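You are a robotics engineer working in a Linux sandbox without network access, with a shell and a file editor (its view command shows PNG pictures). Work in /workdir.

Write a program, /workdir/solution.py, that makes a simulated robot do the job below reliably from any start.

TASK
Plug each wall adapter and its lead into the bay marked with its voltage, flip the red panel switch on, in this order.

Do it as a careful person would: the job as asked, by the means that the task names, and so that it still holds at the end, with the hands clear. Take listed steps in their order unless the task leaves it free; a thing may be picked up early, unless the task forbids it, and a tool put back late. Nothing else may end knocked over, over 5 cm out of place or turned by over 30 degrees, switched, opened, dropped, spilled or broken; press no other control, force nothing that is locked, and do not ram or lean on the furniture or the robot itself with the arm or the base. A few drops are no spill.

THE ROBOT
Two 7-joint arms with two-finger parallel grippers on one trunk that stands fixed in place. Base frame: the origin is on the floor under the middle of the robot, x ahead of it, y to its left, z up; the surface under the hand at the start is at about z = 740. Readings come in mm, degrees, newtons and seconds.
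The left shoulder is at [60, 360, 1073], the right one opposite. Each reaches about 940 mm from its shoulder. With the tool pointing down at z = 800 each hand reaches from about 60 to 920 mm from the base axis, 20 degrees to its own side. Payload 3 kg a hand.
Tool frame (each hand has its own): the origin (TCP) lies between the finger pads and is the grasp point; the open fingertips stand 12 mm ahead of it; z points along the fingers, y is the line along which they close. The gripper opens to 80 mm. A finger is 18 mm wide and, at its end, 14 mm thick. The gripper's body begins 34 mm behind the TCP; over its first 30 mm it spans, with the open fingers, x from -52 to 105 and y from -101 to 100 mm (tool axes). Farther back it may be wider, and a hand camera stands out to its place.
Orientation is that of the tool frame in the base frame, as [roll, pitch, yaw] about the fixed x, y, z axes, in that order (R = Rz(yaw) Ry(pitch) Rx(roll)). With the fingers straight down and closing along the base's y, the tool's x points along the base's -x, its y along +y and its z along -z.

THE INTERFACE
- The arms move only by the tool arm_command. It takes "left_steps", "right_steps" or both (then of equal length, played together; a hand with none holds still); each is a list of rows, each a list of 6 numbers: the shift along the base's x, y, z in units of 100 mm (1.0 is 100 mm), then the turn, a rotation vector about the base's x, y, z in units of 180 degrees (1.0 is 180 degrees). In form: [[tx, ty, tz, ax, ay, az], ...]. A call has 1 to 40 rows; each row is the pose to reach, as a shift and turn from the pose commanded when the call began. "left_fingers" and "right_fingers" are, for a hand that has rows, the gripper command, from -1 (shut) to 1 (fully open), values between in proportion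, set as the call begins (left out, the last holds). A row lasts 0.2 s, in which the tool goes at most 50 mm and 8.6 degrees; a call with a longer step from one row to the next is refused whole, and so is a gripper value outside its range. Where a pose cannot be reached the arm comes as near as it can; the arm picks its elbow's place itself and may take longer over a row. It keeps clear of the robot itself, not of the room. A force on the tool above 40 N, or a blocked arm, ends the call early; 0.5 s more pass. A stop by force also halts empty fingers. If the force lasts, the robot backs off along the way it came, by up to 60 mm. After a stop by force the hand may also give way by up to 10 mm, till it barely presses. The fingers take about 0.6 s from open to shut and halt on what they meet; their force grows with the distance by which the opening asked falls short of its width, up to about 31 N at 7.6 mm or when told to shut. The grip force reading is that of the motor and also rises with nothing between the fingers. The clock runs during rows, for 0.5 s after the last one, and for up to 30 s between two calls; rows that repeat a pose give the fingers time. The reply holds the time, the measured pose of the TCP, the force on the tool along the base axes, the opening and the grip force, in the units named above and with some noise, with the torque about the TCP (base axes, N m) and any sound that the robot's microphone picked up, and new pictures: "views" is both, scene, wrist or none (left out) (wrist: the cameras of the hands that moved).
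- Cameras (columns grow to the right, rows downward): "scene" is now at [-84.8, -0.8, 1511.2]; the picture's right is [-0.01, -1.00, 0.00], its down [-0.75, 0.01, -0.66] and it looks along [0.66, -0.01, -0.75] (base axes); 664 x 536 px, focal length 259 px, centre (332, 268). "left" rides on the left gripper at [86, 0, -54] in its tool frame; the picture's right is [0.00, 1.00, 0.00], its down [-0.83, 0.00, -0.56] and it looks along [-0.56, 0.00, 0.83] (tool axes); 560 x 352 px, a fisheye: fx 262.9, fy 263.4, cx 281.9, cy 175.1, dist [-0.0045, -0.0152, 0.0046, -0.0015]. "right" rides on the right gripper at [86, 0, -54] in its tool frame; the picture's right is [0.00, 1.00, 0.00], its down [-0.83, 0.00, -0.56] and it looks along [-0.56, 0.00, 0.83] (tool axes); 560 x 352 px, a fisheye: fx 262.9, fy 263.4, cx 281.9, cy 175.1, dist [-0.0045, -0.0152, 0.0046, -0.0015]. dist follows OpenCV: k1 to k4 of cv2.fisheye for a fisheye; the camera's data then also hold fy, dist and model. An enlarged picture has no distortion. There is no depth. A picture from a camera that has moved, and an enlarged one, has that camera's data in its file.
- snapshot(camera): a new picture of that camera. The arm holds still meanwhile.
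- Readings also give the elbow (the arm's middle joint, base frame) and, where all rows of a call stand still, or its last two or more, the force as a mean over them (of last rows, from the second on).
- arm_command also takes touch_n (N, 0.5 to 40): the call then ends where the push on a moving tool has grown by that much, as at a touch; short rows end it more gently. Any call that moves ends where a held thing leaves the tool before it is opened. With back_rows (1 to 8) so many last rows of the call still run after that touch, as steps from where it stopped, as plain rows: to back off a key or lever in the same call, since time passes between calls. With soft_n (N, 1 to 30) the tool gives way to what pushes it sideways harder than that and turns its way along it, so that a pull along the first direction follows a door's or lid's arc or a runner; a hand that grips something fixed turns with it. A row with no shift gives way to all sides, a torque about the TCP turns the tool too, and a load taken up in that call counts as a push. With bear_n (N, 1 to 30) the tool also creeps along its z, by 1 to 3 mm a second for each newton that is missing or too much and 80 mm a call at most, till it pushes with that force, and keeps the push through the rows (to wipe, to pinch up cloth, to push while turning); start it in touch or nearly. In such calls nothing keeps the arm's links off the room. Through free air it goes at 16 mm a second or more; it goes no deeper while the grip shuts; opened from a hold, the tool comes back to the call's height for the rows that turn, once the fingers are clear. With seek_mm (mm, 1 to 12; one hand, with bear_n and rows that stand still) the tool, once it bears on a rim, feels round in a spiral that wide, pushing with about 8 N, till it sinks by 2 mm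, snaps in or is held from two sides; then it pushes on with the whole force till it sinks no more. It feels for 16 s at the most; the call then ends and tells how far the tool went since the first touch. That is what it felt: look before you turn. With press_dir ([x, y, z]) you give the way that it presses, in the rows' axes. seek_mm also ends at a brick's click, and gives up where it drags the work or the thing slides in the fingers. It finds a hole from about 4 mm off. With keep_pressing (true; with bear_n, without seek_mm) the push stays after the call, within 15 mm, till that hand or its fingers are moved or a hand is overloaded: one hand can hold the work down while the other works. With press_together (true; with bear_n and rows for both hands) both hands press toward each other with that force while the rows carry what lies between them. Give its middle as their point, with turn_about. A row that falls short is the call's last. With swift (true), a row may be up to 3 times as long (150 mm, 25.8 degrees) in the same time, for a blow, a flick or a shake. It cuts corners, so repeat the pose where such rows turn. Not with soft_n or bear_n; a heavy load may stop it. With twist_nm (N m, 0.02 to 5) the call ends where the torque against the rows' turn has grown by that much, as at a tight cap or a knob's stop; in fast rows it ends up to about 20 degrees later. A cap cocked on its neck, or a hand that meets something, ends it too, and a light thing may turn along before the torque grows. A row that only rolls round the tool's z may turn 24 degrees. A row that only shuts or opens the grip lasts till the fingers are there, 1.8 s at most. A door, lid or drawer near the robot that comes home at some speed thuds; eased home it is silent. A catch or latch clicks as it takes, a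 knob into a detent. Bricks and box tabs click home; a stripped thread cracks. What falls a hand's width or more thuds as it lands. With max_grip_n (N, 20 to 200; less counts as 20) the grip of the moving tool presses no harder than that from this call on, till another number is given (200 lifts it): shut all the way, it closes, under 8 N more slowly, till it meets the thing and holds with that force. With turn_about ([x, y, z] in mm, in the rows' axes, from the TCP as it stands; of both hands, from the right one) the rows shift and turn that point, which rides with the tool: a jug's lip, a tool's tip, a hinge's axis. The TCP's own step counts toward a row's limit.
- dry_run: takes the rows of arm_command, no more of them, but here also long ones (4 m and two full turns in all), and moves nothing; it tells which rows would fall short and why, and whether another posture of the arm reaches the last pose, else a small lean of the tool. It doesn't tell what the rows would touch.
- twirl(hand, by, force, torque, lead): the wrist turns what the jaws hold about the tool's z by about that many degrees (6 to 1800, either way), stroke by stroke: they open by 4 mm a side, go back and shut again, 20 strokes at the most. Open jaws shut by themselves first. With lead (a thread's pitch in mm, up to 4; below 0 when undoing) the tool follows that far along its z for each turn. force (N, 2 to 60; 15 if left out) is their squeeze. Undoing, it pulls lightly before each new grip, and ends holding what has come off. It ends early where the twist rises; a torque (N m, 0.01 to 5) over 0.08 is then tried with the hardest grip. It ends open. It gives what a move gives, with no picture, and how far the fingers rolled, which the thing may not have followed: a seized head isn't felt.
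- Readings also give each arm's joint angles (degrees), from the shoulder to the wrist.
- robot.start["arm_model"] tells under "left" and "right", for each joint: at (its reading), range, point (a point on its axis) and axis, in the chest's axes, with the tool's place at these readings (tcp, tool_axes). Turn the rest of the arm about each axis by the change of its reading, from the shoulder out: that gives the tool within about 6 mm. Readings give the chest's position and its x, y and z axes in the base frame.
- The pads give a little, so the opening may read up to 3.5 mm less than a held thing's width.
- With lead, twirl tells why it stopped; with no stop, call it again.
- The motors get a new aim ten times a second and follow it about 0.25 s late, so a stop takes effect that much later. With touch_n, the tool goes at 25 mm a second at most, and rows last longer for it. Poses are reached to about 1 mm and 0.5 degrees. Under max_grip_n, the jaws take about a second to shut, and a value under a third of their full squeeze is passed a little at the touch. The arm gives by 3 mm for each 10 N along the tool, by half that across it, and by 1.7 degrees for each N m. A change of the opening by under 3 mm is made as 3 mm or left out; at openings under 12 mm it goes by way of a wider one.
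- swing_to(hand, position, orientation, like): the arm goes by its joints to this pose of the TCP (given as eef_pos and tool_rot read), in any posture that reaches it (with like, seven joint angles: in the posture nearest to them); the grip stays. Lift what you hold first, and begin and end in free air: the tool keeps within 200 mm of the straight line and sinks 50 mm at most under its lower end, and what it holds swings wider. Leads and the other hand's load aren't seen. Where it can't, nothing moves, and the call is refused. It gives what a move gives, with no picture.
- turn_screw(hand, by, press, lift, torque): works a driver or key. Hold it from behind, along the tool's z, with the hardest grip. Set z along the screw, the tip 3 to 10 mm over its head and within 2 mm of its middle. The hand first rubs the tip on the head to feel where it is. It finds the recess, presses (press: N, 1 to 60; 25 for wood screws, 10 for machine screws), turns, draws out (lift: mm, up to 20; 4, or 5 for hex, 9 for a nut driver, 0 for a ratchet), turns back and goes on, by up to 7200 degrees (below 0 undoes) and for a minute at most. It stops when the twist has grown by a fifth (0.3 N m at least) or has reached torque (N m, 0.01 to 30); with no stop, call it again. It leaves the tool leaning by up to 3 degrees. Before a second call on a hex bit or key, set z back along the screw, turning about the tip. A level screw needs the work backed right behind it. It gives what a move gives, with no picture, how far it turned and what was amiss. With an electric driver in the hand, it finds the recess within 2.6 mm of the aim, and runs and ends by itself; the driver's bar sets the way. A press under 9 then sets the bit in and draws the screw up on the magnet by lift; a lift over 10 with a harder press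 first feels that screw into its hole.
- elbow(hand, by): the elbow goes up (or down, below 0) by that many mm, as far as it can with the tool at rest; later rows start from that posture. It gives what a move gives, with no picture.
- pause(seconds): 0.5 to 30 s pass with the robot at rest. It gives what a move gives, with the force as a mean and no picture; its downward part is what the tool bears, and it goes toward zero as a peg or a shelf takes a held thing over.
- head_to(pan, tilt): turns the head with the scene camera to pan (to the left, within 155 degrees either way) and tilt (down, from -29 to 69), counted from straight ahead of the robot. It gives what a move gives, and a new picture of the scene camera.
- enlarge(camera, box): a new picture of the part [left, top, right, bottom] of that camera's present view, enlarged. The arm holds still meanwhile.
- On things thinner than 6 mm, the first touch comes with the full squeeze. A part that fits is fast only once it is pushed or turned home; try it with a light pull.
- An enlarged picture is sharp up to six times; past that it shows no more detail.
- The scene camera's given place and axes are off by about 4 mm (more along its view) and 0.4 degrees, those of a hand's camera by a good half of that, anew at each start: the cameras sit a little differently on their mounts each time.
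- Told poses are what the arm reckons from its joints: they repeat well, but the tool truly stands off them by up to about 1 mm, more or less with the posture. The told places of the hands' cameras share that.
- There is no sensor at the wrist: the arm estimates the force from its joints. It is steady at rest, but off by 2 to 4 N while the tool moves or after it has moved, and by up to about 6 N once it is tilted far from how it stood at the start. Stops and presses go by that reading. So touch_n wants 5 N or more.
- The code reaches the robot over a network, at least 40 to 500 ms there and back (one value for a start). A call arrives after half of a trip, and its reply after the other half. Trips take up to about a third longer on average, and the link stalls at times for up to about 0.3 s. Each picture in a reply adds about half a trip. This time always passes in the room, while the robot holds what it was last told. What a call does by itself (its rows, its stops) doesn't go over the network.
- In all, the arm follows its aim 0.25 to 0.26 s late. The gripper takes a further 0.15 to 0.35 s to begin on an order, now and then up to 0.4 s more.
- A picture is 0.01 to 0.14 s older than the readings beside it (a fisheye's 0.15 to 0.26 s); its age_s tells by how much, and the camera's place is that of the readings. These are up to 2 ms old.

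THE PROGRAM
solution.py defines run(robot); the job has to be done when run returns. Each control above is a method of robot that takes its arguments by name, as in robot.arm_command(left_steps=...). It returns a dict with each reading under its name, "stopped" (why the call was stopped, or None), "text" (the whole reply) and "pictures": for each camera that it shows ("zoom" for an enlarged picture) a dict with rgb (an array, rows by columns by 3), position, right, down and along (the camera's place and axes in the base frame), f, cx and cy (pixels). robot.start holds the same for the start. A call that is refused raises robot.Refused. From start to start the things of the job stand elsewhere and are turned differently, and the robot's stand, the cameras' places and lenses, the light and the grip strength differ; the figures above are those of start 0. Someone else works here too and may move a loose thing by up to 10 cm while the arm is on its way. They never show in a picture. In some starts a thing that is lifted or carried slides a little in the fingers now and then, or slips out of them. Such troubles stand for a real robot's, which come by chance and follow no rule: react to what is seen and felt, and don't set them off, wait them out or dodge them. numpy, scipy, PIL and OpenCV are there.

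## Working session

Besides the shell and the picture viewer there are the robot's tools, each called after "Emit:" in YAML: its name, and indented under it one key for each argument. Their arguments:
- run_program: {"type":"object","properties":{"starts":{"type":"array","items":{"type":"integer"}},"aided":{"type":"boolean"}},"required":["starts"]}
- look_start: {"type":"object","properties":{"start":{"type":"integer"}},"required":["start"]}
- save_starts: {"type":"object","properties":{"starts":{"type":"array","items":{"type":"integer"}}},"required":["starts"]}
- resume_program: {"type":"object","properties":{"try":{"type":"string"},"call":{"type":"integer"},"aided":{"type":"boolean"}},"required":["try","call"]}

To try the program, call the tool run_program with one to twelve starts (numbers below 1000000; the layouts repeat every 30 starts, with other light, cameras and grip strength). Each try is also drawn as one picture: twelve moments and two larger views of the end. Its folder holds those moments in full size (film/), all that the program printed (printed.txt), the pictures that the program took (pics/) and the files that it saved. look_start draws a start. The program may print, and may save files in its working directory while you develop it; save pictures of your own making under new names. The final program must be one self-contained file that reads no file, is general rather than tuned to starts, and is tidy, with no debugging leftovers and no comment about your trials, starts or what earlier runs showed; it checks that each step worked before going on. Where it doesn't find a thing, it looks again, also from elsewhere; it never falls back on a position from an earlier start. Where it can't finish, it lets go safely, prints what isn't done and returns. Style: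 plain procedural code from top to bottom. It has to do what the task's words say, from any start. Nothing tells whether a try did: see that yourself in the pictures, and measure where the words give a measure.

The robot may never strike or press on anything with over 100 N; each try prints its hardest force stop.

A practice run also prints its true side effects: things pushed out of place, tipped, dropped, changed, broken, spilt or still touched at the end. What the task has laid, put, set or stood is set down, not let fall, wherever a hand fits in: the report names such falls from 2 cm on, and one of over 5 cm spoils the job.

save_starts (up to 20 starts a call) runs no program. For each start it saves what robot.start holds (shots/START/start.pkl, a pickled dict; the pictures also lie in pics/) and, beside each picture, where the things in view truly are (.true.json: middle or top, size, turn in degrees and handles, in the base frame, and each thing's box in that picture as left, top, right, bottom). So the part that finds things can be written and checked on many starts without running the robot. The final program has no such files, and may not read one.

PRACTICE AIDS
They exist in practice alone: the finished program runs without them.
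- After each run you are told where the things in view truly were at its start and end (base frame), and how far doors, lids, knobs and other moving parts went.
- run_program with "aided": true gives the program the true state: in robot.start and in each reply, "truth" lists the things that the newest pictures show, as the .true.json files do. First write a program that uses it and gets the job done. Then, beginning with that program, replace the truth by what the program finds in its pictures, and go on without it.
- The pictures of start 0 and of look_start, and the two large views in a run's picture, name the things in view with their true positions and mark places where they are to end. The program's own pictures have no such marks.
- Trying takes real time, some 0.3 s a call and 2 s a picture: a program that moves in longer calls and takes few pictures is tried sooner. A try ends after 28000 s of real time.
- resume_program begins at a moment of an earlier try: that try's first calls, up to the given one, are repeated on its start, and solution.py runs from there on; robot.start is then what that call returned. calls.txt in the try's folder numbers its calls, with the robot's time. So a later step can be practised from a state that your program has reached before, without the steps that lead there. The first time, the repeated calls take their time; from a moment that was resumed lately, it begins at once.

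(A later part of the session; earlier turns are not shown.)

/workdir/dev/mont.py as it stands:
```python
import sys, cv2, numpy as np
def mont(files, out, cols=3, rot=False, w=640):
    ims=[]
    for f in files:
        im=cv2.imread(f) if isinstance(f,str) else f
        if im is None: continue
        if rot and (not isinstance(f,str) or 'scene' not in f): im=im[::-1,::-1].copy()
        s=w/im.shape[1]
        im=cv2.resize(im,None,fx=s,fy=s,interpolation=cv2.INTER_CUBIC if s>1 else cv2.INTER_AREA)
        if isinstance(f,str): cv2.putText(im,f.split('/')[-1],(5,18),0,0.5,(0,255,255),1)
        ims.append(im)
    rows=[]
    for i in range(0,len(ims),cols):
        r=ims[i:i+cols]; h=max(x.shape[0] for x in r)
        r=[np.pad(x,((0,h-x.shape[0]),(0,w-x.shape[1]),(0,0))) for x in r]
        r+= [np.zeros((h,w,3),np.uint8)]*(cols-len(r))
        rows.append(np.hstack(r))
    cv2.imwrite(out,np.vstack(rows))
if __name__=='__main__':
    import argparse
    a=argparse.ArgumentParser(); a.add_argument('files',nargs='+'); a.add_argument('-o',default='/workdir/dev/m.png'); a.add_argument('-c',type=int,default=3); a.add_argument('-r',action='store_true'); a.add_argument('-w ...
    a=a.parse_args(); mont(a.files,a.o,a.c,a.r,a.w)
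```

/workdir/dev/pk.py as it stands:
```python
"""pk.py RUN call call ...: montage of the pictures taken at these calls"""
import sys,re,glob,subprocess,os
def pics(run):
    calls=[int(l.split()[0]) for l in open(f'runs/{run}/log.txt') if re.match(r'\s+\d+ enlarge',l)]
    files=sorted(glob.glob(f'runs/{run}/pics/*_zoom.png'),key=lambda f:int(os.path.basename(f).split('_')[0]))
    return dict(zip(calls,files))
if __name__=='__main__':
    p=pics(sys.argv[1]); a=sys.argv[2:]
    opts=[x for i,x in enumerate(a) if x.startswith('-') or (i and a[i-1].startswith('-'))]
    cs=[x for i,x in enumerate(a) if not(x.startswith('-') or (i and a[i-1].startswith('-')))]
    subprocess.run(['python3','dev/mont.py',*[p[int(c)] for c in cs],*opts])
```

```bash
cd /workdir && python3 dev/lg.py 018_start100 | cut -c1-200; cat runs/018_start100/printed.txt; python3 dev/sv.py 018_start100 $(python3 dev/lg.py 018_start100 | grep -o "^SV@[0-9]*" | cut -c4- | tail -4)
```

```text
SV@2 A19*(-30 0 -0) A15*(-29 0 -0) A12(-124 340 12) A9(-165 575 -6) A5(-79 458 7) P19*(-10 0 -0) P15(-114 -34 -68) P12(-96 289 12) P9(-153 517 -6) P5(-55 404 8)
3 t204 swi r (-109.8 -12.6 934.9 y-0.2 l10.0 r-0.0) F [-0.5 0.7 -0.7] w 52.7
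4 t206 arm r (-112.7 -13.3 895.0 y0.3 l10.0 r0.0) F [0.7 -0.9 -1.0] w 79.9 {f} off [-0.4 -0.4 0. ] 0.3
5 enlarge
6 t208 arm r (-110.1 -14.1 935.6 y0.3 l10.0 r0.1) F [0.2 -0.6 -1.9] w 79.9 off [-0.1 -0.8 0.6] 0.1
7 t210 swi r (-110.4 5.8 935.2 y-66.8 l-0.0 r-0.1) F [-0.9 -0.9 -0.5] w 79.9
8 t212 arm r (-128.5 6.0 786.7 y-66.8 l0.2 r0.2) F [-0.1 0.0 -0.9] w 13.9 {f} off [ 0.2 0. -0.2] 0.3
9 t215 arm r (-128.6 6.3 752.5 y-66.8 l0.2 r0.2) F [-0.8 -1.0 -0.4] w 13.9 {touch_n: 9} off [ 0.1 0.3 -0.4] 0.3
10 t216 arm r (-128.6 6.4 752.5 y-66.8 l0.2 r0.2) F [-0.7 -0.6 -0.7] w 2.0 {f}
11 t220 arm r (-192.2 6.2 756.6 y-0.2 l0.1 r0.1) F [-0.2 -0.4 -0.2] w 2.0 {touch_n: 12} off [ 0.3 0.3 -0.3] 0.2
12 t221 arm r (-192.1 6.1 756.6 y-0.2 l0.1 r0.1) F [0.0 -0.4 -0.1] w 13.9 {f}
13 t223 arm r (-109.5 6.2 935.4 y-0.2 l-0.0 r0.1) F [-0.7 -0.1 -1.4] w 13.9 off [0.5 0. 0.4] 0.1
14 t224 swi r (-73.5 -113.6 1040.3 y0.1 l15.1 r0.3) F [0.2 -0.5 -0.5] w 13.9
SV@16 P15(-179 -15 -51)
17 t230 swi r (-110.0 -11.0 935.3 y-50.4 l25.3 r-0.0) F [-0.1 0.0 -0.6] w 13.9
18 t232 arm r (-183.6 -11.2 818.0 y-50.5 l24.7 r-0.1) F [1.0 -0.3 -1.1] w 18.0 {f} off [-0.6 -0.1 0.2] 0.3
19 enlarge
20 t233 arm r (-183.2 -11.2 789.3 y-52.0 l24.7 r-0.2) F [-0.1 0.4 0.3] w 18.0 off [-0.3 -0.1 -0.5] 0.4
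21 t236 arm r (-182.9 -11.0 755.7 y-52.0 l24.6 r-0.2) F [0.2 0.0 0.2] w 18.0 {touch_n: 9} off [ 0. 0.1 -0.1] 0.4
22 t237 arm r (-182.9 -11.1 755.9 y-52.0 l24.6 r-0.2) F [0.8 -0.2 1.4] w 9.9 {f}
23 enlarge
TAKEN P15 (-179.8 -15.2 745.6 y-52.0 l-0.0 r0.0) grip (-5.6 0.3 10.5 y0.1 l24.3 r-0.2) was (-179.5 -15.4 745.6 y-52.1 l-0.0 r0.0)
24 t242 arm r (-78.4 173.2 792.2 y0.0 l24.1 r-0.2) F [-0.8 -1.6 -0.9] w 9.9 off [-0.3 -0.1 -0.7] 0.2
25 enlarge
HOLD P15 (-73.4 173.3 781.2 y-0.0 l3.8 r0.2) grip (-4.7 0.2 11.7 y0.1 l20.0 r-0.2)
26 t245 arm r (-31.8 173.4 791.2 y-0.1 l19.6 r-0.1) F [-0.6 -0.5 -0.6] w 9.9 off [ 0.4 0.2 -0.5] 0.4
27 t247 arm r (-22.0 172.8 791.5 y-0.1 l19.4 r-0.2) F [-7.5 -2.4 0.4] w 9.9 {touch_n: 11} off [-1.8 -0.4 -0.2] 0.6
28 t248 arm r (-15.4 172.9 791.6 y-0.1 l19.0 r-0.2) F [-7.5 -2.2 -0.3] w 9.9 {touch_n: 38} [heard: snap] off [-2.3 0.1 0.1] 0.4
29 t249 arm r (-15.3 172.9 791.8 y-0.1 l18.6 r-0.2) F [-1.5 -1.7 -0.8] w 9.9 {touch_n: 38} off [0.1 0. 0.2] 0.4
30 t251 arm r (-15.3 172.8 791.8 y-0.1 l18.6 r-0.2) F [-0.5 -1.7 -1.2] w 17.7 {f}
31 t253 arm r (-15.8 172.1 934.9 y-0.2 l18.1 r-0.2) F [-0.6 -0.6 -1.0] w 17.7 off [-0.5 -0.7 -0.1] 0.5
32 t255 swi r (-73.5 -113.4 1039.8 y0.0 l15.1 r0.1) F [-0.4 0.6 -1.5] w 17.7
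SV@34 P15*(-11 0 -0)
35 t260 swi l (-109.6 451.5 935.3 y0.1 l9.9 r-0.1) F [2.1 1.2 -1.5] w 79.9
36 t261 arm l (-119.0 451.2 895.0 y-0.0 l9.9 r0.2) F [0.6 -0.1 1.5] w 79.9 {f} off [-0.6 -0.2 0. ] 0.2
37 enlarge
38 t263 arm l (-110.6 451.0 934.8 y-0.0 l9.8 r0.2) F [-0.3 0.3 -0.3] w 79.9 off [-0.6 -0.2 -0.2] 0.1
39 t264 swi l (-110.1 448.2 935.0 y4.5 l-0.1 r-0.1) F [0.2 0.9 1.1] w 79.9
40 t266 arm l (-168.3 448.2 787.1 y4.5 l-0.1 r0.2) F [0.8 0.6 0.2] w 13.9 {f} off [0.3 0.2 0.2] 0.2
41 t269 arm l (-168.2 448.1 753.1 y4.5 l-0.2 r0.1) F [1.9 1.3 1.0] w 13.9 {touch_n: 9} off [0.4 0.1 0.2] 0.2
42 t270 arm l (-168.3 448.1 753.1 y4.5 l0.3 r0.1) F [1.4 0.8 1.2] w 2.0 {f}
43 t274 arm l (-239.4 448.1 757.6 y0.2 l-0.2 r0.0) F [0.8 -1.2 0.4] w 2.0 {touch_n: 12} off [0.1 0.1 0.7] 0.3
44 t275 arm l (-239.4 447.7 757.6 y0.1 l0.2 r0.1) F [0.7 -0.1 0.9] w 13.9 {f}
45 t277 arm l (-110.0 447.1 935.2 y0.1 l0.1 r0.1) F [0.9 0.4 0.0] w 13.9 off [-0. -0.6 0.2] 0.1
46 t279 swi l (-73.1 687.5 1039.8 y-0.0 l14.9 r-0.1) F [1.1 -0.7 -1.3] w 13.9
SV@48 A5(-150 453 4)
49 t284 swi l (-67.2 400.6 934.8 y-0.1 l9.9 r0.1) F [-0.1 1.0 0.6] w 13.9
50 t286 arm l (-67.6 401.9 895.2 y0.1 l10.2 r-0.2) F [1.2 -1.6 0.1] w 79.6 {f} off [-0.3 0.7 0.2] 0.3
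51 enlarge
52 t288 arm l (-68.1 402.5 935.4 y0.1 l10.2 r-0.2) F [0.4 -0.1 -1.1] w 79.6 off [-0.5 0.6 0.4] 0.0
53 t289 swi l (-100.5 397.6 935.7 y4.8 l12.2 r-0.3) F [1.3 -0.3 -1.0] w 79.6
54 t291 arm l (-101.0 397.0 787.5 y4.2 l11.8 r0.5) F [-0.1 -0.8 1.0] w 14.3 {f} off [-0.3 -0.6 -1. ] 0.6
55 t294 arm l (-100.9 397.4 754.0 y4.2 l11.8 r0.5) F [0.2 -1.7 0.3] w 14.3 {touch_n: 9} off [-0.2 -0.2 -0.5] 0.6
56 t295 arm l (-100.9 397.4 754.0 y4.2 l11.8 r0.5) F [0.2 -1.7 0.3] w 2.0 {f}
57 t299 arm l (-192.5 398.1 758.0 y0.1 l11.7 r0.3) F [1.7 -1.1 -0.6] w 2.0 {touch_n: 12} off [-0. 0.5 -0.5] 0.4
58 t300 arm l (-192.6 398.0 758.0 y-0.4 l11.7 r0.3) F [1.1 -0.7 -0.3] w 13.9 {f}
59 t302 arm l (-109.6 397.5 934.9 y-0.5 l11.2 r0.6) F [0.0 0.4 -0.8] w 13.9 off [ 0.4 -0.5 -0.1] 0.6
60 t304 swi l (-73.4 687.4 1040.2 y-0.3 l15.0 r-0.0) F [0.4 -1.8 -0.1] w 13.9
SV@62 P5(-145 398 1)
```

View /workdir/dev/m.png

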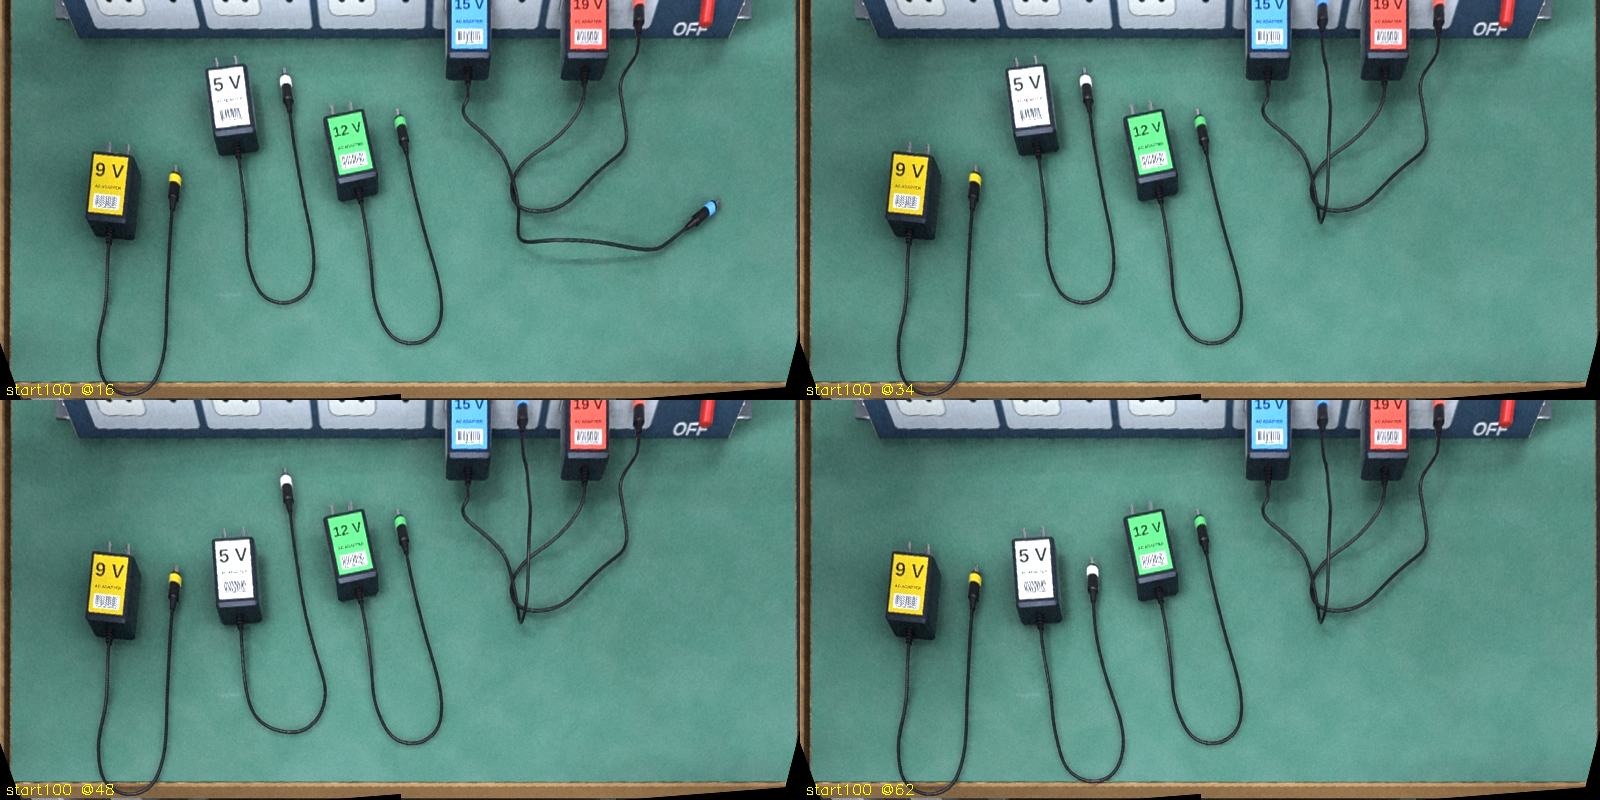

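```bash
cd /workdir && ls && wc -l src/*.py && cat mk.sh && cat src/c_act.py
```

```text
dev
mk.sh
pics
runs
shots
solution.py
src
src_v1
src_v2
src_v3
src_v4
start0
  436 src/a_see.py
  231 src/b_plan.py
  511 src/c_act.py
  103 src/d_dbg.py
 1281 total
#!/bin/sh
cd /workdir/src && cat a_see.py b_plan.py c_act.py > ../dev/prog.py && cat ../dev/prog.py ${1-d_dbg.py} > ../solution.py && python3 -c "import ast;ast.parse(open('/workdir/solution.py').read())"


# ---------------------------------------------------------------- moving and looking

TOOL_TO_HAND = np.diag([1.0, -1.0, -1.0, 1.0])
SIDE = {"left": 1, "right": -1}
MIDDLE_Y = 290.0
SWING_Z = TABLE + 195.0
SWING_X = -110.0
LIFT = 37.0
SEATED_X = {"adapter": -33.0, "plug": -14.0}
LEAD_CLEARANCE = {"adapter": 6.0, "plug": 2.4}


class Trouble(Exception):
    """A step didn't work."""


def told_pose(world, hand):
    """The hand's pose in the base frame, from the last readings."""
    T = pose(*world["reply"][hand + "_eef_pos"])
    T[:3, :3] = Rotation.from_euler("xyz", world["reply"][hand + "_tool_rot"], degrees=True).as_matrix()
    return T @ TOOL_TO_HAND


def where(world, hand):
    return inv(world[hand]["frame"]) @ told_pose(world, hand)


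def raised(T, z):
    return pose(z=z - T[2, 3]) @ T


def overhead(T):
    """The pose over T from which a hand swings clear of everything, and not too near its shoulder."""
    return pose(max(SWING_X - T[0, 3], 0), 0, max(SWING_Z - T[2, 3], 0)) @ T


def rows_to(start, goals, step):
    """The rows that lead from the start through the goals on straight lines."""
    last = start
    rows = []
    for goal in goals:
        distance, angle = apart(goal, last)
        count = max(1, math.ceil(distance / step), math.ceil(angle / 7.5))
        turn = Rotation.from_matrix(goal[:3, :3] @ last[:3, :3].T).as_rotvec()
        for share in np.arange(1, count + 1) / count:
            shift = last[:3, 3] + share * (goal[:3, 3] - last[:3, 3]) - start[:3, 3]
            turned = Rotation.from_rotvec(share * turn) * Rotation.from_matrix(last[:3, :3] @ start[:3, :3].T)
            rows.append(np.r_[shift / 100, turned.as_rotvec() / math.pi].round(6).tolist())
        last = goal
    return rows


def move(robot, world, hand, *goals, step=40.0, rest=0, opening=None, slack=8.0, **guards):
    """Take the hand through the goals and rest for so many rows. Without a guard, it has to arrive within the slack."""
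    aims = [world[hand]["frame"] @ goal for goal in goals]
    rows = rows_to(world[hand]["aim"], aims + aims[-1:] * rest, step)
    if len(rows) > 40 and len(goals) > 1:
        move(robot, world, hand, goals[0], step=step, opening=opening, **guards)
        return move(robot, world, hand, *goals[1:], step=step, rest=rest, **guards)
    fingers = {}
    if opening is not None:
        world[hand]["opening"] = opening
        fingers[hand + "_fingers"] = opening / 40.0 - 1
    reply = world["reply"] = robot.arm_command(**{hand + "_steps": rows}, **fingers, **guards)
    world[hand]["aim"] = told_pose(world, hand) if reply["stopped"] or "bear_n" in guards else aims[-1]
    distance, angle = apart(where(world, hand), goals[-1])
    if reply["stopped"] and "left the tool" in reply["stopped"]:
        raise Trouble("it slipped out of the fingers")
    if not guards and (reply["stopped"] or distance > slack or angle > slack / 2):
        raise Trouble(f"the {hand} hand ended {distance:.0f} mm and {angle:.0f} degrees off: {reply['stopped']}")
    return reply


def lower(robot, world, hand, goal):
    """Go down to the goal, gently at the end, till the hand is there or has met something twice."""
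    for _ in range(2):
        height = where(world, hand)[2, 3] - goal[2, 3]
        if abs(height) > 1.8:
            move(robot, world, hand, *[pose(z=z) @ goal for z in (3, 2, 1) if z < height], goal, rest=1, touch_n=9)


def set_fingers(robot, world, hand, opening):
    """Open or shut the fingers where the hand stands, and tell how wide they are then."""
    world["reply"] = robot.arm_command(**{hand + "_steps": [[0.0] * 6], hand + "_fingers": opening / 40.0 - 1})
    if world["reply"]["stopped"]:
        world[hand]["aim"] = told_pose(world, hand)
    return world["reply"][hand + "_width"]


def posture_for(hand, aim):
    """Joint angles with the elbow turned out, which leave the wrist room for the work below this pose."""
    out = SIDE[hand] * aim[1, 3] / 500
    return [-20 - 85 * out, 58, 58, 135, -125, 60 - 35 * out, -60 - 55 * out]


def swing(robot, world, hand, goal, like=None):
    """Take the empty hand up and over everything to the goal: by its joints into a good posture, else straight."""
    now = where(world, hand)
    if now[2, 3] < SWING_Z - 10:
        straight_up = [pose(z=z) @ now for z in (20, 60) if now[2, 3] + z < SWING_Z]
        move(robot, world, hand, *straight_up, overhead(now), slack=30)
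        world[hand]["aim"] = told_pose(world, hand)
    aim = world[hand]["frame"] @ goal
    turn = Rotation.from_matrix((aim @ TOOL_TO_HAND)[:3, :3]).as_euler("xyz", degrees=True)
    try:
        world["reply"] = robot.swing_to(hand=hand, position=aim[:3, 3].tolist(), orientation=turn.tolist(),
                                        like=[float(angle) for angle in like or posture_for(hand, aim)])
    except robot.Refused:
        return move(robot, world, hand, goal, slack=30)
    world[hand]["aim"] = told_pose(world, hand)
    if world["reply"]["stopped"] or apart(world[hand]["aim"], aim)[0] > 30:
        raise Trouble(f"the {hand} hand didn't arrive: {world['reply']['stopped']}")


def travel(robot, world, hand, goal, opening=None):
    """Take the empty hand to the goal: straight if it is close by, else over the top of everything."""
    if apart(where(world, hand), goal)[0] > 60:
        swing(robot, world, hand, overhead(goal))
    move(robot, world, hand, goal, rest=1, opening=opening)


def park(robot, world, hand):
    """Take the hand up and aside, out of the scene camera's way."""
    swing(robot, world, hand, inv(world[hand]["frame"]) @ pose(620, 400 * SIDE[hand], TABLE + 300, 0, 15))


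def enlarge(robot, world, name, points):
    """An enlarged picture of these points, from the scene camera or from a hand's."""
    view = dict(world[name]["view"])
    carrier = told_pose(world, name) if name in HANDS else np.eye(4)
    view["T"] = inv(world[name]["frame"]) @ carrier @ view["T"] @ nudge(world[name]["mount"])
    size = np.array(view["rgb"].shape[1::-1])
    pixels = np.clip(project(view, points), 0, size)
    half = np.maximum(np.ptp(pixels, axis=0) / 2, 45)
    middle = np.clip((pixels.min(0) + pixels.max(0)) / 2, half, size - half)
    box = [int(round(edge)) for edge in (*(middle - half), *(middle + half))]
    return robot.enlarge(camera=name, box=box)["pictures"]["zoom"]


def look(robot, world, name, points):
    """The same, in the panel's frame, with its pixels classified and the pose that its hand had."""
    eye = world[name]
    cam = camera(enlarge(robot, world, name, points), eye["frame"], eye["mount"])
    cam["hand"] = cam["T"] @ inv(eye["view"]["T"] @ nudge(eye["mount"]))
    return classify(cam, eye["mat"], world["palette"])


def look_at(robot, world, hand, key, T, margin):
    half = TIP[key[0]] * np.array([0.8, 0.5]) + margin
    return look(robot, world, hand, apply(T, grid([-half[0], half[0]], [-half[1], half[1]], [0, 14])))


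def half_of_table(side):
    """The corners of the left or right half of the mat and of the panel's face."""
    ys = MIDDLE_Y + side * np.array([-45, 390])
    return np.r_[grid([-350], ys, [TABLE]), grid([0], ys, [TABLE + 124])]


# ---------------------------------------------------------------- getting one's bearings

def find_panel(robot, world):
    """Find the panel with the scene camera and read the bays' colours; turn the head if it doesn't show."""
    picture = robot.start["pictures"]["scene"]
    for turn in (None, (0, 45), (25, 45), (-25, 45), (0, 30), (0, 60)):
        if turn:
            world["reply"] = robot.head_to(pan=turn[0], tilt=turn[1])
            picture = world["reply"]["pictures"]["scene"]
        score, frame = match_panel(camera(picture), np.arange(400, 950, 8), np.arange(-750, 250, 5), range(-18, 19, 3))
        if score < 0.65:
            continue
        world["scene"] = {"view": camera(picture), "frame": frame, "mount": np.zeros(6)}
        pictures = [enlarge(robot, world, "scene", half_of_table(side)) for side in (1, -1)]
        found = calibrate(pictures, frame)
        if found:
            world["scene"].update(found)
            world["palette"] = read_palette([camera(p, found["frame"], found["mount"]) for p in pictures], found["mat"])
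            return
    raise Trouble("the panel wasn't found")


def prepare_hand(robot, world, hand):
    """Look at the sockets with the hand's camera from two sides: that tells how the camera sits."""
    start = told_pose({"reply": robot.start}, hand)
    world[hand] = {"view": camera(robot.start["pictures"][hand], start), "aim": start, "opening": 80,
                   "frame": world["scene"]["frame"], "mount": np.zeros(6)}
    for y in MIDDLE_Y + SIDE[hand] * np.array([150, 90, 200]):
        holes = grid([0], y + np.array([-150, 0, 150]), HOLE_Z + np.array([-25, 30]))
        swing(robot, world, hand, pose(-110, y, SWING_Z, 180, -20), list(robot.start[hand + "_joint angles"]))
        move(robot, world, hand, pose(-110, y, TABLE + 140, 180, -20), rest=2)
        pictures = [enlarge(robot, world, hand, holes)]
        move(robot, world, hand, *[pose(-110, y, SWING_Z + 15, SIDE[hand] * yaw) for yaw in (170, 90, 30)])
        swing(robot, world, hand, pose(-110, y, SWING_Z, 0, 25))
        move(robot, world, hand, pose(-160, y, TABLE + 110, 0, 45), rest=2)
        pictures.append(enlarge(robot, world, hand, holes))
        found = calibrate(pictures, world[hand]["frame"])
        if found:
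            world[hand].update(found)
            move(robot, world, hand, pose(-110, y, SWING_Z, 0, 25))
            return park(robot, world, hand)
    raise Trouble(f"the {hand} hand's camera didn't find the sockets")


def take_stock(world, cams):
    """Add what the pictures show of the things that aren't found yet: first in their sockets, then on the mat."""
    things = world["things"]
    for key in KEYS:
        if key in things:
            continue
        T = in_socket(max(cams, key=lambda cam: in_view(cam, apply(home(key), grid([-50, 20], [-30, 30], [0]))).sum()), key)
        if T is None:
            adapters = [T for (kind, _), T in things.items() if kind == "adapter"]
            (score, T), cam = max(((search(cam, key, adapters), cam) for cam in cams), key=lambda found: found[0][0])
            T = locate(cam, key, T, 2.5, 6) if score > 0.4 else None
        elif T[0, 3] > SEATED_X[key[0]]:
            world["plugged"].add(key)
        if T is not None:
            things[key] = T


def survey(robot, world):
    """Find all things anew with the scene camera, and those that it misses with the hands' cameras."""
    world["things"], world["plugged"] = {}, set()
    world["survey"] = [look(robot, world, "scene", half_of_table(side)) for side in (1, -1)]
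    take_stock(world, world["survey"])
    for hand, out in itertools.product(HANDS, (60, 250)):
        if len(world["things"]) < len(KEYS):
            y = MIDDLE_Y + SIDE[hand] * out
            travel(robot, world, hand, pose(-130, y, TABLE + 200, 0, 10), opening=80)
            cam = look(robot, world, hand, grid([-300, 0], [y - 150, y + 150], [TABLE]))
            fingers_row = project(cam, apply(cam["hand"], [15, 0, -12]))[1]
            cam["classes"][:, max(int(fingers_row), 0):] = 0
            take_stock(world, [cam])
            park(robot, world, hand)


# ---------------------------------------------------------------- handling

def choose_hand(world, key, goes_in):
    """The hand on whose side the job lies, unless the thing is turned too far for its wrist."""
    T = world["things"][key]
    y = (T[1, 3] + home(key)[1, 3]) / 2 if goes_in else T[1, 3]
    left = apply(world["scene"]["frame"], [0, y, 0])[1] > 0
    if abs(yaw_of(T)) > 55:
        left = yaw_of(T) > 0
    return "left" if left else "right"


def choose_grip(world, key, cams):
    """The best free grip on a thing, with the fingertips off the leads if that can be; after a miss, another one."""
    kind = key[0]
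    T = world["things"][key]
    options = []
    for rank, (grip, hit) in enumerate(possible_grips(key, T, world["things"], 0.01)):
        under = footprint(kind, T, grip[0, 3] + np.arange(-6, 14), np.arange(WIDTH[kind] / 2 + 4, OPENING[kind] / 2 + 15))
        if not hit:
            options.append((0.01 * rank + black_share(cams, under) * (kind == "plug"), grip))
    if not options:
        raise Trouble("there is no room for the hand")
    return sorted(options, key=lambda option: option[0])[world["tries"][key, "take"] // 2 % len(options)][1]


def approach(robot, world, hand, key):
    """Take the open hand over the thing, look closely, and tell the pose at which to grip it."""
    things = world["things"]
    for _ in range(3):
        expected = things[key]
        above = pose(z=62) @ expected @ choose_grip(world, key, world["survey"])
        travel(robot, world, hand, above, opening=OPENING[key[0]])
        cam = look_at(robot, world, hand, key, expected, 30)
        T = locate(cam, key, expected, 24, 32)
        if T is None:
            raise Trouble("it isn't where it was")
        things[key] = T
        distance, angle = apart(T, expected)
        if distance < 6 and angle < 10:
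            break
    return T @ choose_grip(world, key, [cam])


def take(robot, world, hand, key):
    """Grip the thing, higher up if a lead gets caught, and see how it sits: world["held"], in the hand's frame."""
    kind = key[0]
    goal = approach(robot, world, hand, key)
    move(robot, world, hand, pose(z=34) @ goal)
    for higher, slack in ((0, 1.0), (LEAD_CLEARANCE[kind], 2.0)):
        lower(robot, world, hand, pose(z=higher) @ goal)
        if where(world, hand)[2, 3] > goal[2, 3] + max(LEAD_CLEARANCE[kind], higher + 2):
            raise Trouble("the fingers met something on the way down")
        width = set_fingers(robot, world, hand, 0)
        if -1.0 < width - WIDTH[kind] < slack:
            break
        let_go(robot, world, hand)
    else:
        raise Trouble(f"the fingers shut to {width} mm")
    cam = look_at(robot, world, hand, key, world["things"][key], 8)
    T = between_fingers(cam, key, pose(*world["things"][key][:3, 3], yaw_of(cam["hand"])))
    if T is None:
        raise Trouble("it doesn't show between the fingers")
    world["held"] = inv(cam["hand"]) @ T
    world["gripped"] = cam, T


def check_hold(robot, world, hand, key):
    """See how the thing sits in the fingers now, as it may have slid."""
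    cam = look_at(robot, world, hand, key, where(world, hand) @ world["held"], 8)
    T = cam["hand"] @ world["held"]
    if key[0] == "adapter":
        T, misfit = follow_label(*world["gripped"], cam, T)
        T = T if misfit < 0.3 else None
    else:
        T = between_fingers(cam, key, T)
        T = None if T is None else tip_plug(cam, T)
    if T is None:
        raise Trouble("it doesn't show between the fingers")
    world["held"] = inv(cam["hand"]) @ T


def carry(robot, world, hand, goal):
    """Carry the held thing low over the others to above the goal, going sideways well clear of the sockets."""
    now = where(world, hand)
    end = raised(goal, max(goal[2, 3], now[2, 3] + LIFT) if now[2, 3] < TABLE + 30 else now[2, 3])
    start = raised(now, end[2, 3])
    path = [start, end]
    if abs(end[1, 3] - start[1, 3]) > 5 or apart(start, end)[1] > 5:
        path[1:1] = [pose(min(LANE_X - T[0, 3], 0)) @ T for T in (start, end)]
    move(robot, world, hand, *path, step=25, rest=1)


def let_go(robot, world, hand):
    """Open the fingers as wide as they came."""
    set_fingers(robot, world, hand, world[hand]["opening"])
    world["held"] = None


def set_down(robot, world, hand, kind):
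    """Lower the held thing till it lies, and let it go."""
    now = where(world, hand)
    lower(robot, world, hand, pose(z=LYING_Z[kind] + 0.8 - (now @ world["held"])[2, 3]) @ now)
    let_go(robot, world, hand)


def set_aside(robot, world, hand, key):
    """Set the held thing down on a free spot."""
    spot = free_spot(world, key, inv(world["held"]))
    if spot is None:
        raise Trouble("there is no free spot on the mat")
    carry(robot, world, hand, spot @ inv(world["held"]))
    set_down(robot, world, hand, key[0])


def plug_in(robot, world, hand, key):
    """Push the held thing into its socket. Feel round for the holes if it misses, rock it up and down if it jams."""
    kind = key[0]
    length = TIP[kind] + HOME_X[kind]

    def hand_at(depth):
        return home(key) @ pose(depth - length) @ inv(world["held"])

    def depth():
        return (where(world, hand) @ world["held"])[0, 3] + TIP[kind]

    carry(robot, world, hand, hand_at(-25 if kind == "adapter" else -50))
    check_hold(robot, world, hand, key)
    move(robot, world, hand, raised(hand_at(-5), where(world, hand)[2, 3]), hand_at(-5), step=15, rest=2)
    heard = move(robot, world, hand, hand_at(7), step=1.5, touch_n=11)["text"]
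    if depth() < 4.3:
        heard += move(robot, world, hand, inv(world[hand]["frame"]) @ world[hand]["aim"], rest=9, bear_n=13,
                      seek_mm=5, press_dir=world[hand]["frame"][:3, 0].tolist())["text"]
    if depth() < 3.5:
        raise Trouble("it didn't find the socket")
    goal = pose(length - depth() + (8 if kind == "adapter" else 4.5)) @ where(world, hand)
    mouth = home(key) @ pose(-HOME_X[kind])
    for lean in (0, 5, -4):
        if "snap" not in heard:
            heard += move(robot, world, hand, mouth @ pose(lean=lean) @ inv(mouth) @ goal, step=4, rest=2, touch_n=38)["text"]
    move(robot, world, hand, where(world, hand), touch_n=38)
    if "snap" not in heard:
        raise Trouble("it didn't snap home")
    let_go(robot, world, hand)


def place_to_pinch(world, hand, key, cam):
    """The hand's pose for pinching a thing's lead where it lies free on the mat, and how far along the lead that is."""
    options = []
    for T, along, clear in trace_lead(cam, world["things"][key] @ pose(-TIP[key[0]])):
        grip = next((grip for grip, hit in possible_grips(("lead", key[1]), T, world["things"], 3) if not hit), None)
        if grip is None or clear < 0.5 or (key[0] == "adapter" and along < 40):
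            continue
        if T[0, 3] > nearest_x(world, grip) + 30 and -60 < SIDE[hand] * yaw_of(T) < 110:
            crowd = black_share([cam], footprint("lead", T, np.arange(-12, 13), np.arange(4, 23)))
            options.append((0.2 * along + 500 * crowd + 30 * grip[2, 0], T @ grip, along))
    if not options:
        raise Trouble("no free stretch of its lead shows")
    return sorted(options, key=lambda option: option[0])[3 * world["tries"][key, "pull"] % len(options)][1:]


def pull_lead(robot, world, hand, key):
    """Draw a thing that the hand can't get at away from the panel by its lead, and straighten it."""
    T = world["things"][key]
    tail = T @ pose(-TIP[key[0]])
    travel(robot, world, hand, pose(min(tail[0, 3] + 10, -50), tail[1, 3], TABLE + 155, 0, 10), opening=80)
    cam = look(robot, world, hand, apply(T, grid([-220, TIP[key[0]]], [-90, 90], [0])))
    found = locate(cam, key, T, 12, 20)
    world["things"][key] = T if found is None else found
    goal, along = place_to_pinch(world, hand, key, cam)
    travel(robot, world, hand, pose(z=34) @ goal, opening=OPENING["lead"])
    lower(robot, world, hand, goal)
    width = set_fingers(robot, world, hand, 0)
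    if not 0.7 < width < 5:
        raise Trouble(f"the fingers shut to {width} mm on its lead")
    x, y, z = goal[:3, 3]
    back = max(min(LANE_X - TIP[key[0]] - along, x - 40), nearest_x(world, goal))
    move(robot, world, hand, pose(z=4) @ goal, pose(back, y, z + 4, 0, lean_of(goal)), touch_n=12)
    let_go(robot, world, hand)


def holds(world, hand, kind):
    return world["held"] is not None and world["reply"][hand + "_width"] > WIDTH[kind] - 3


def recover(robot, world, hand, key):
    """Get the hand free after a trouble: what it holds goes to a free spot, or else straight down."""
    kind = key[0]
    try:
        if holds(world, hand, kind):
            now = where(world, hand)
            move(robot, world, hand, pose(min(-(now @ world["held"])[0, 3] - TIP[kind] - 15, 0)) @ now, touch_n=35)
            return set_aside(robot, world, hand, key)
    except Trouble:
        if holds(world, hand, kind):
            return set_down(robot, world, hand, kind)
    let_go(robot, world, hand)


def do_job(robot, world, key, how, goes_in):
    """Plug one thing in, set it aside or pull it clear. Whatever happens, the hand ends empty and parked."""
    hand = choose_hand(world, key, goes_in)
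    try:
        if how == "pull":
            pull_lead(robot, world, hand, key)
        else:
            take(robot, world, hand, key)
            (plug_in if goes_in else set_aside)(robot, world, hand, key)
    except (Trouble, robot.Refused) as trouble:
        print(f"Trouble with {name_of(key)}: {trouble}")
        recover(robot, world, hand, key)
    park(robot, world, hand)


def name_of(key):
    return f"the {key[0]} for bay {key[1] + 1} from the switch"


# ---------------------------------------------------------------- the switch

def switch_cap(angle):
    """The middle of the switch's red cap, with the lever raised by this angle."""
    return np.array([-27 * math.cos(math.radians(angle)), 0, PIVOT_Z + 27 * math.sin(math.radians(angle))])


def switch_is_on(robot, world):
    cam = look(robot, world, "scene", grid([-60, 0], [-60, 60], [TABLE, TABLE + 124]))
    off, on = (sample(cam, cam["rgb"], switch_cap(angle) + grid([0], [-2, 0, 2], [-2, 0, 2])).mean(0) + 10
               for angle in (-25, 25))
    return on[0] > 1.5 * on[1:].max() and off[0] < 1.5 * off[1:].max()


def flip_switch(robot, world, end):
    """Pinch the red cap and lift it along its arc to this angle, from where it snaps on."""
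    hand = "right"
    arc = [pose(*switch_cap(angle), 0, 30) for angle in np.linspace(-25, end, 5)]
    travel(robot, world, hand, pose(z=35) @ arc[0], opening=26)
    move(robot, world, hand, arc[0], touch_n=9)
    if 7 < set_fingers(robot, world, hand, 0) < 14:
        move(robot, world, hand, *arc[1:], step=2, touch_n=25)
    let_go(robot, world, hand)
    park(robot, world, hand)


# ---------------------------------------------------------------- the job

def run(robot):
    world = {"reply": robot.start, "plugged": set(), "tries": collections.Counter(), "bay": None, "held": None}
    most, switched = 0, False
    try:
        find_panel(robot, world)
        for hand in HANDS:
            prepare_hand(robot, world, hand)
        survey(robot, world)
        for _ in range(60):
            job = next_job(world)
            if job is None:
                break
            do_job(robot, world, *job)
            survey(robot, world)
            world["tries"][job[:2]] += 1
            if len(world["plugged"]) > most:
                most = len(world["plugged"])
                world["tries"].clear()
        for end in (19, 22, 25):
            if len(world["plugged"]) == len(KEYS) and not switched:
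                flip_switch(robot, world, end)
                switched = switch_is_on(robot, world)
    except (Trouble, robot.Refused) as trouble:
        print("Stopped:", trouble)
    for key in KEYS:
        if key not in world["plugged"]:
            print(f"Not done: {name_of(key)} isn't plugged in")
    print("Done: all is plugged in and the switch is on" if switched else "Not done: the switch isn't on")
```

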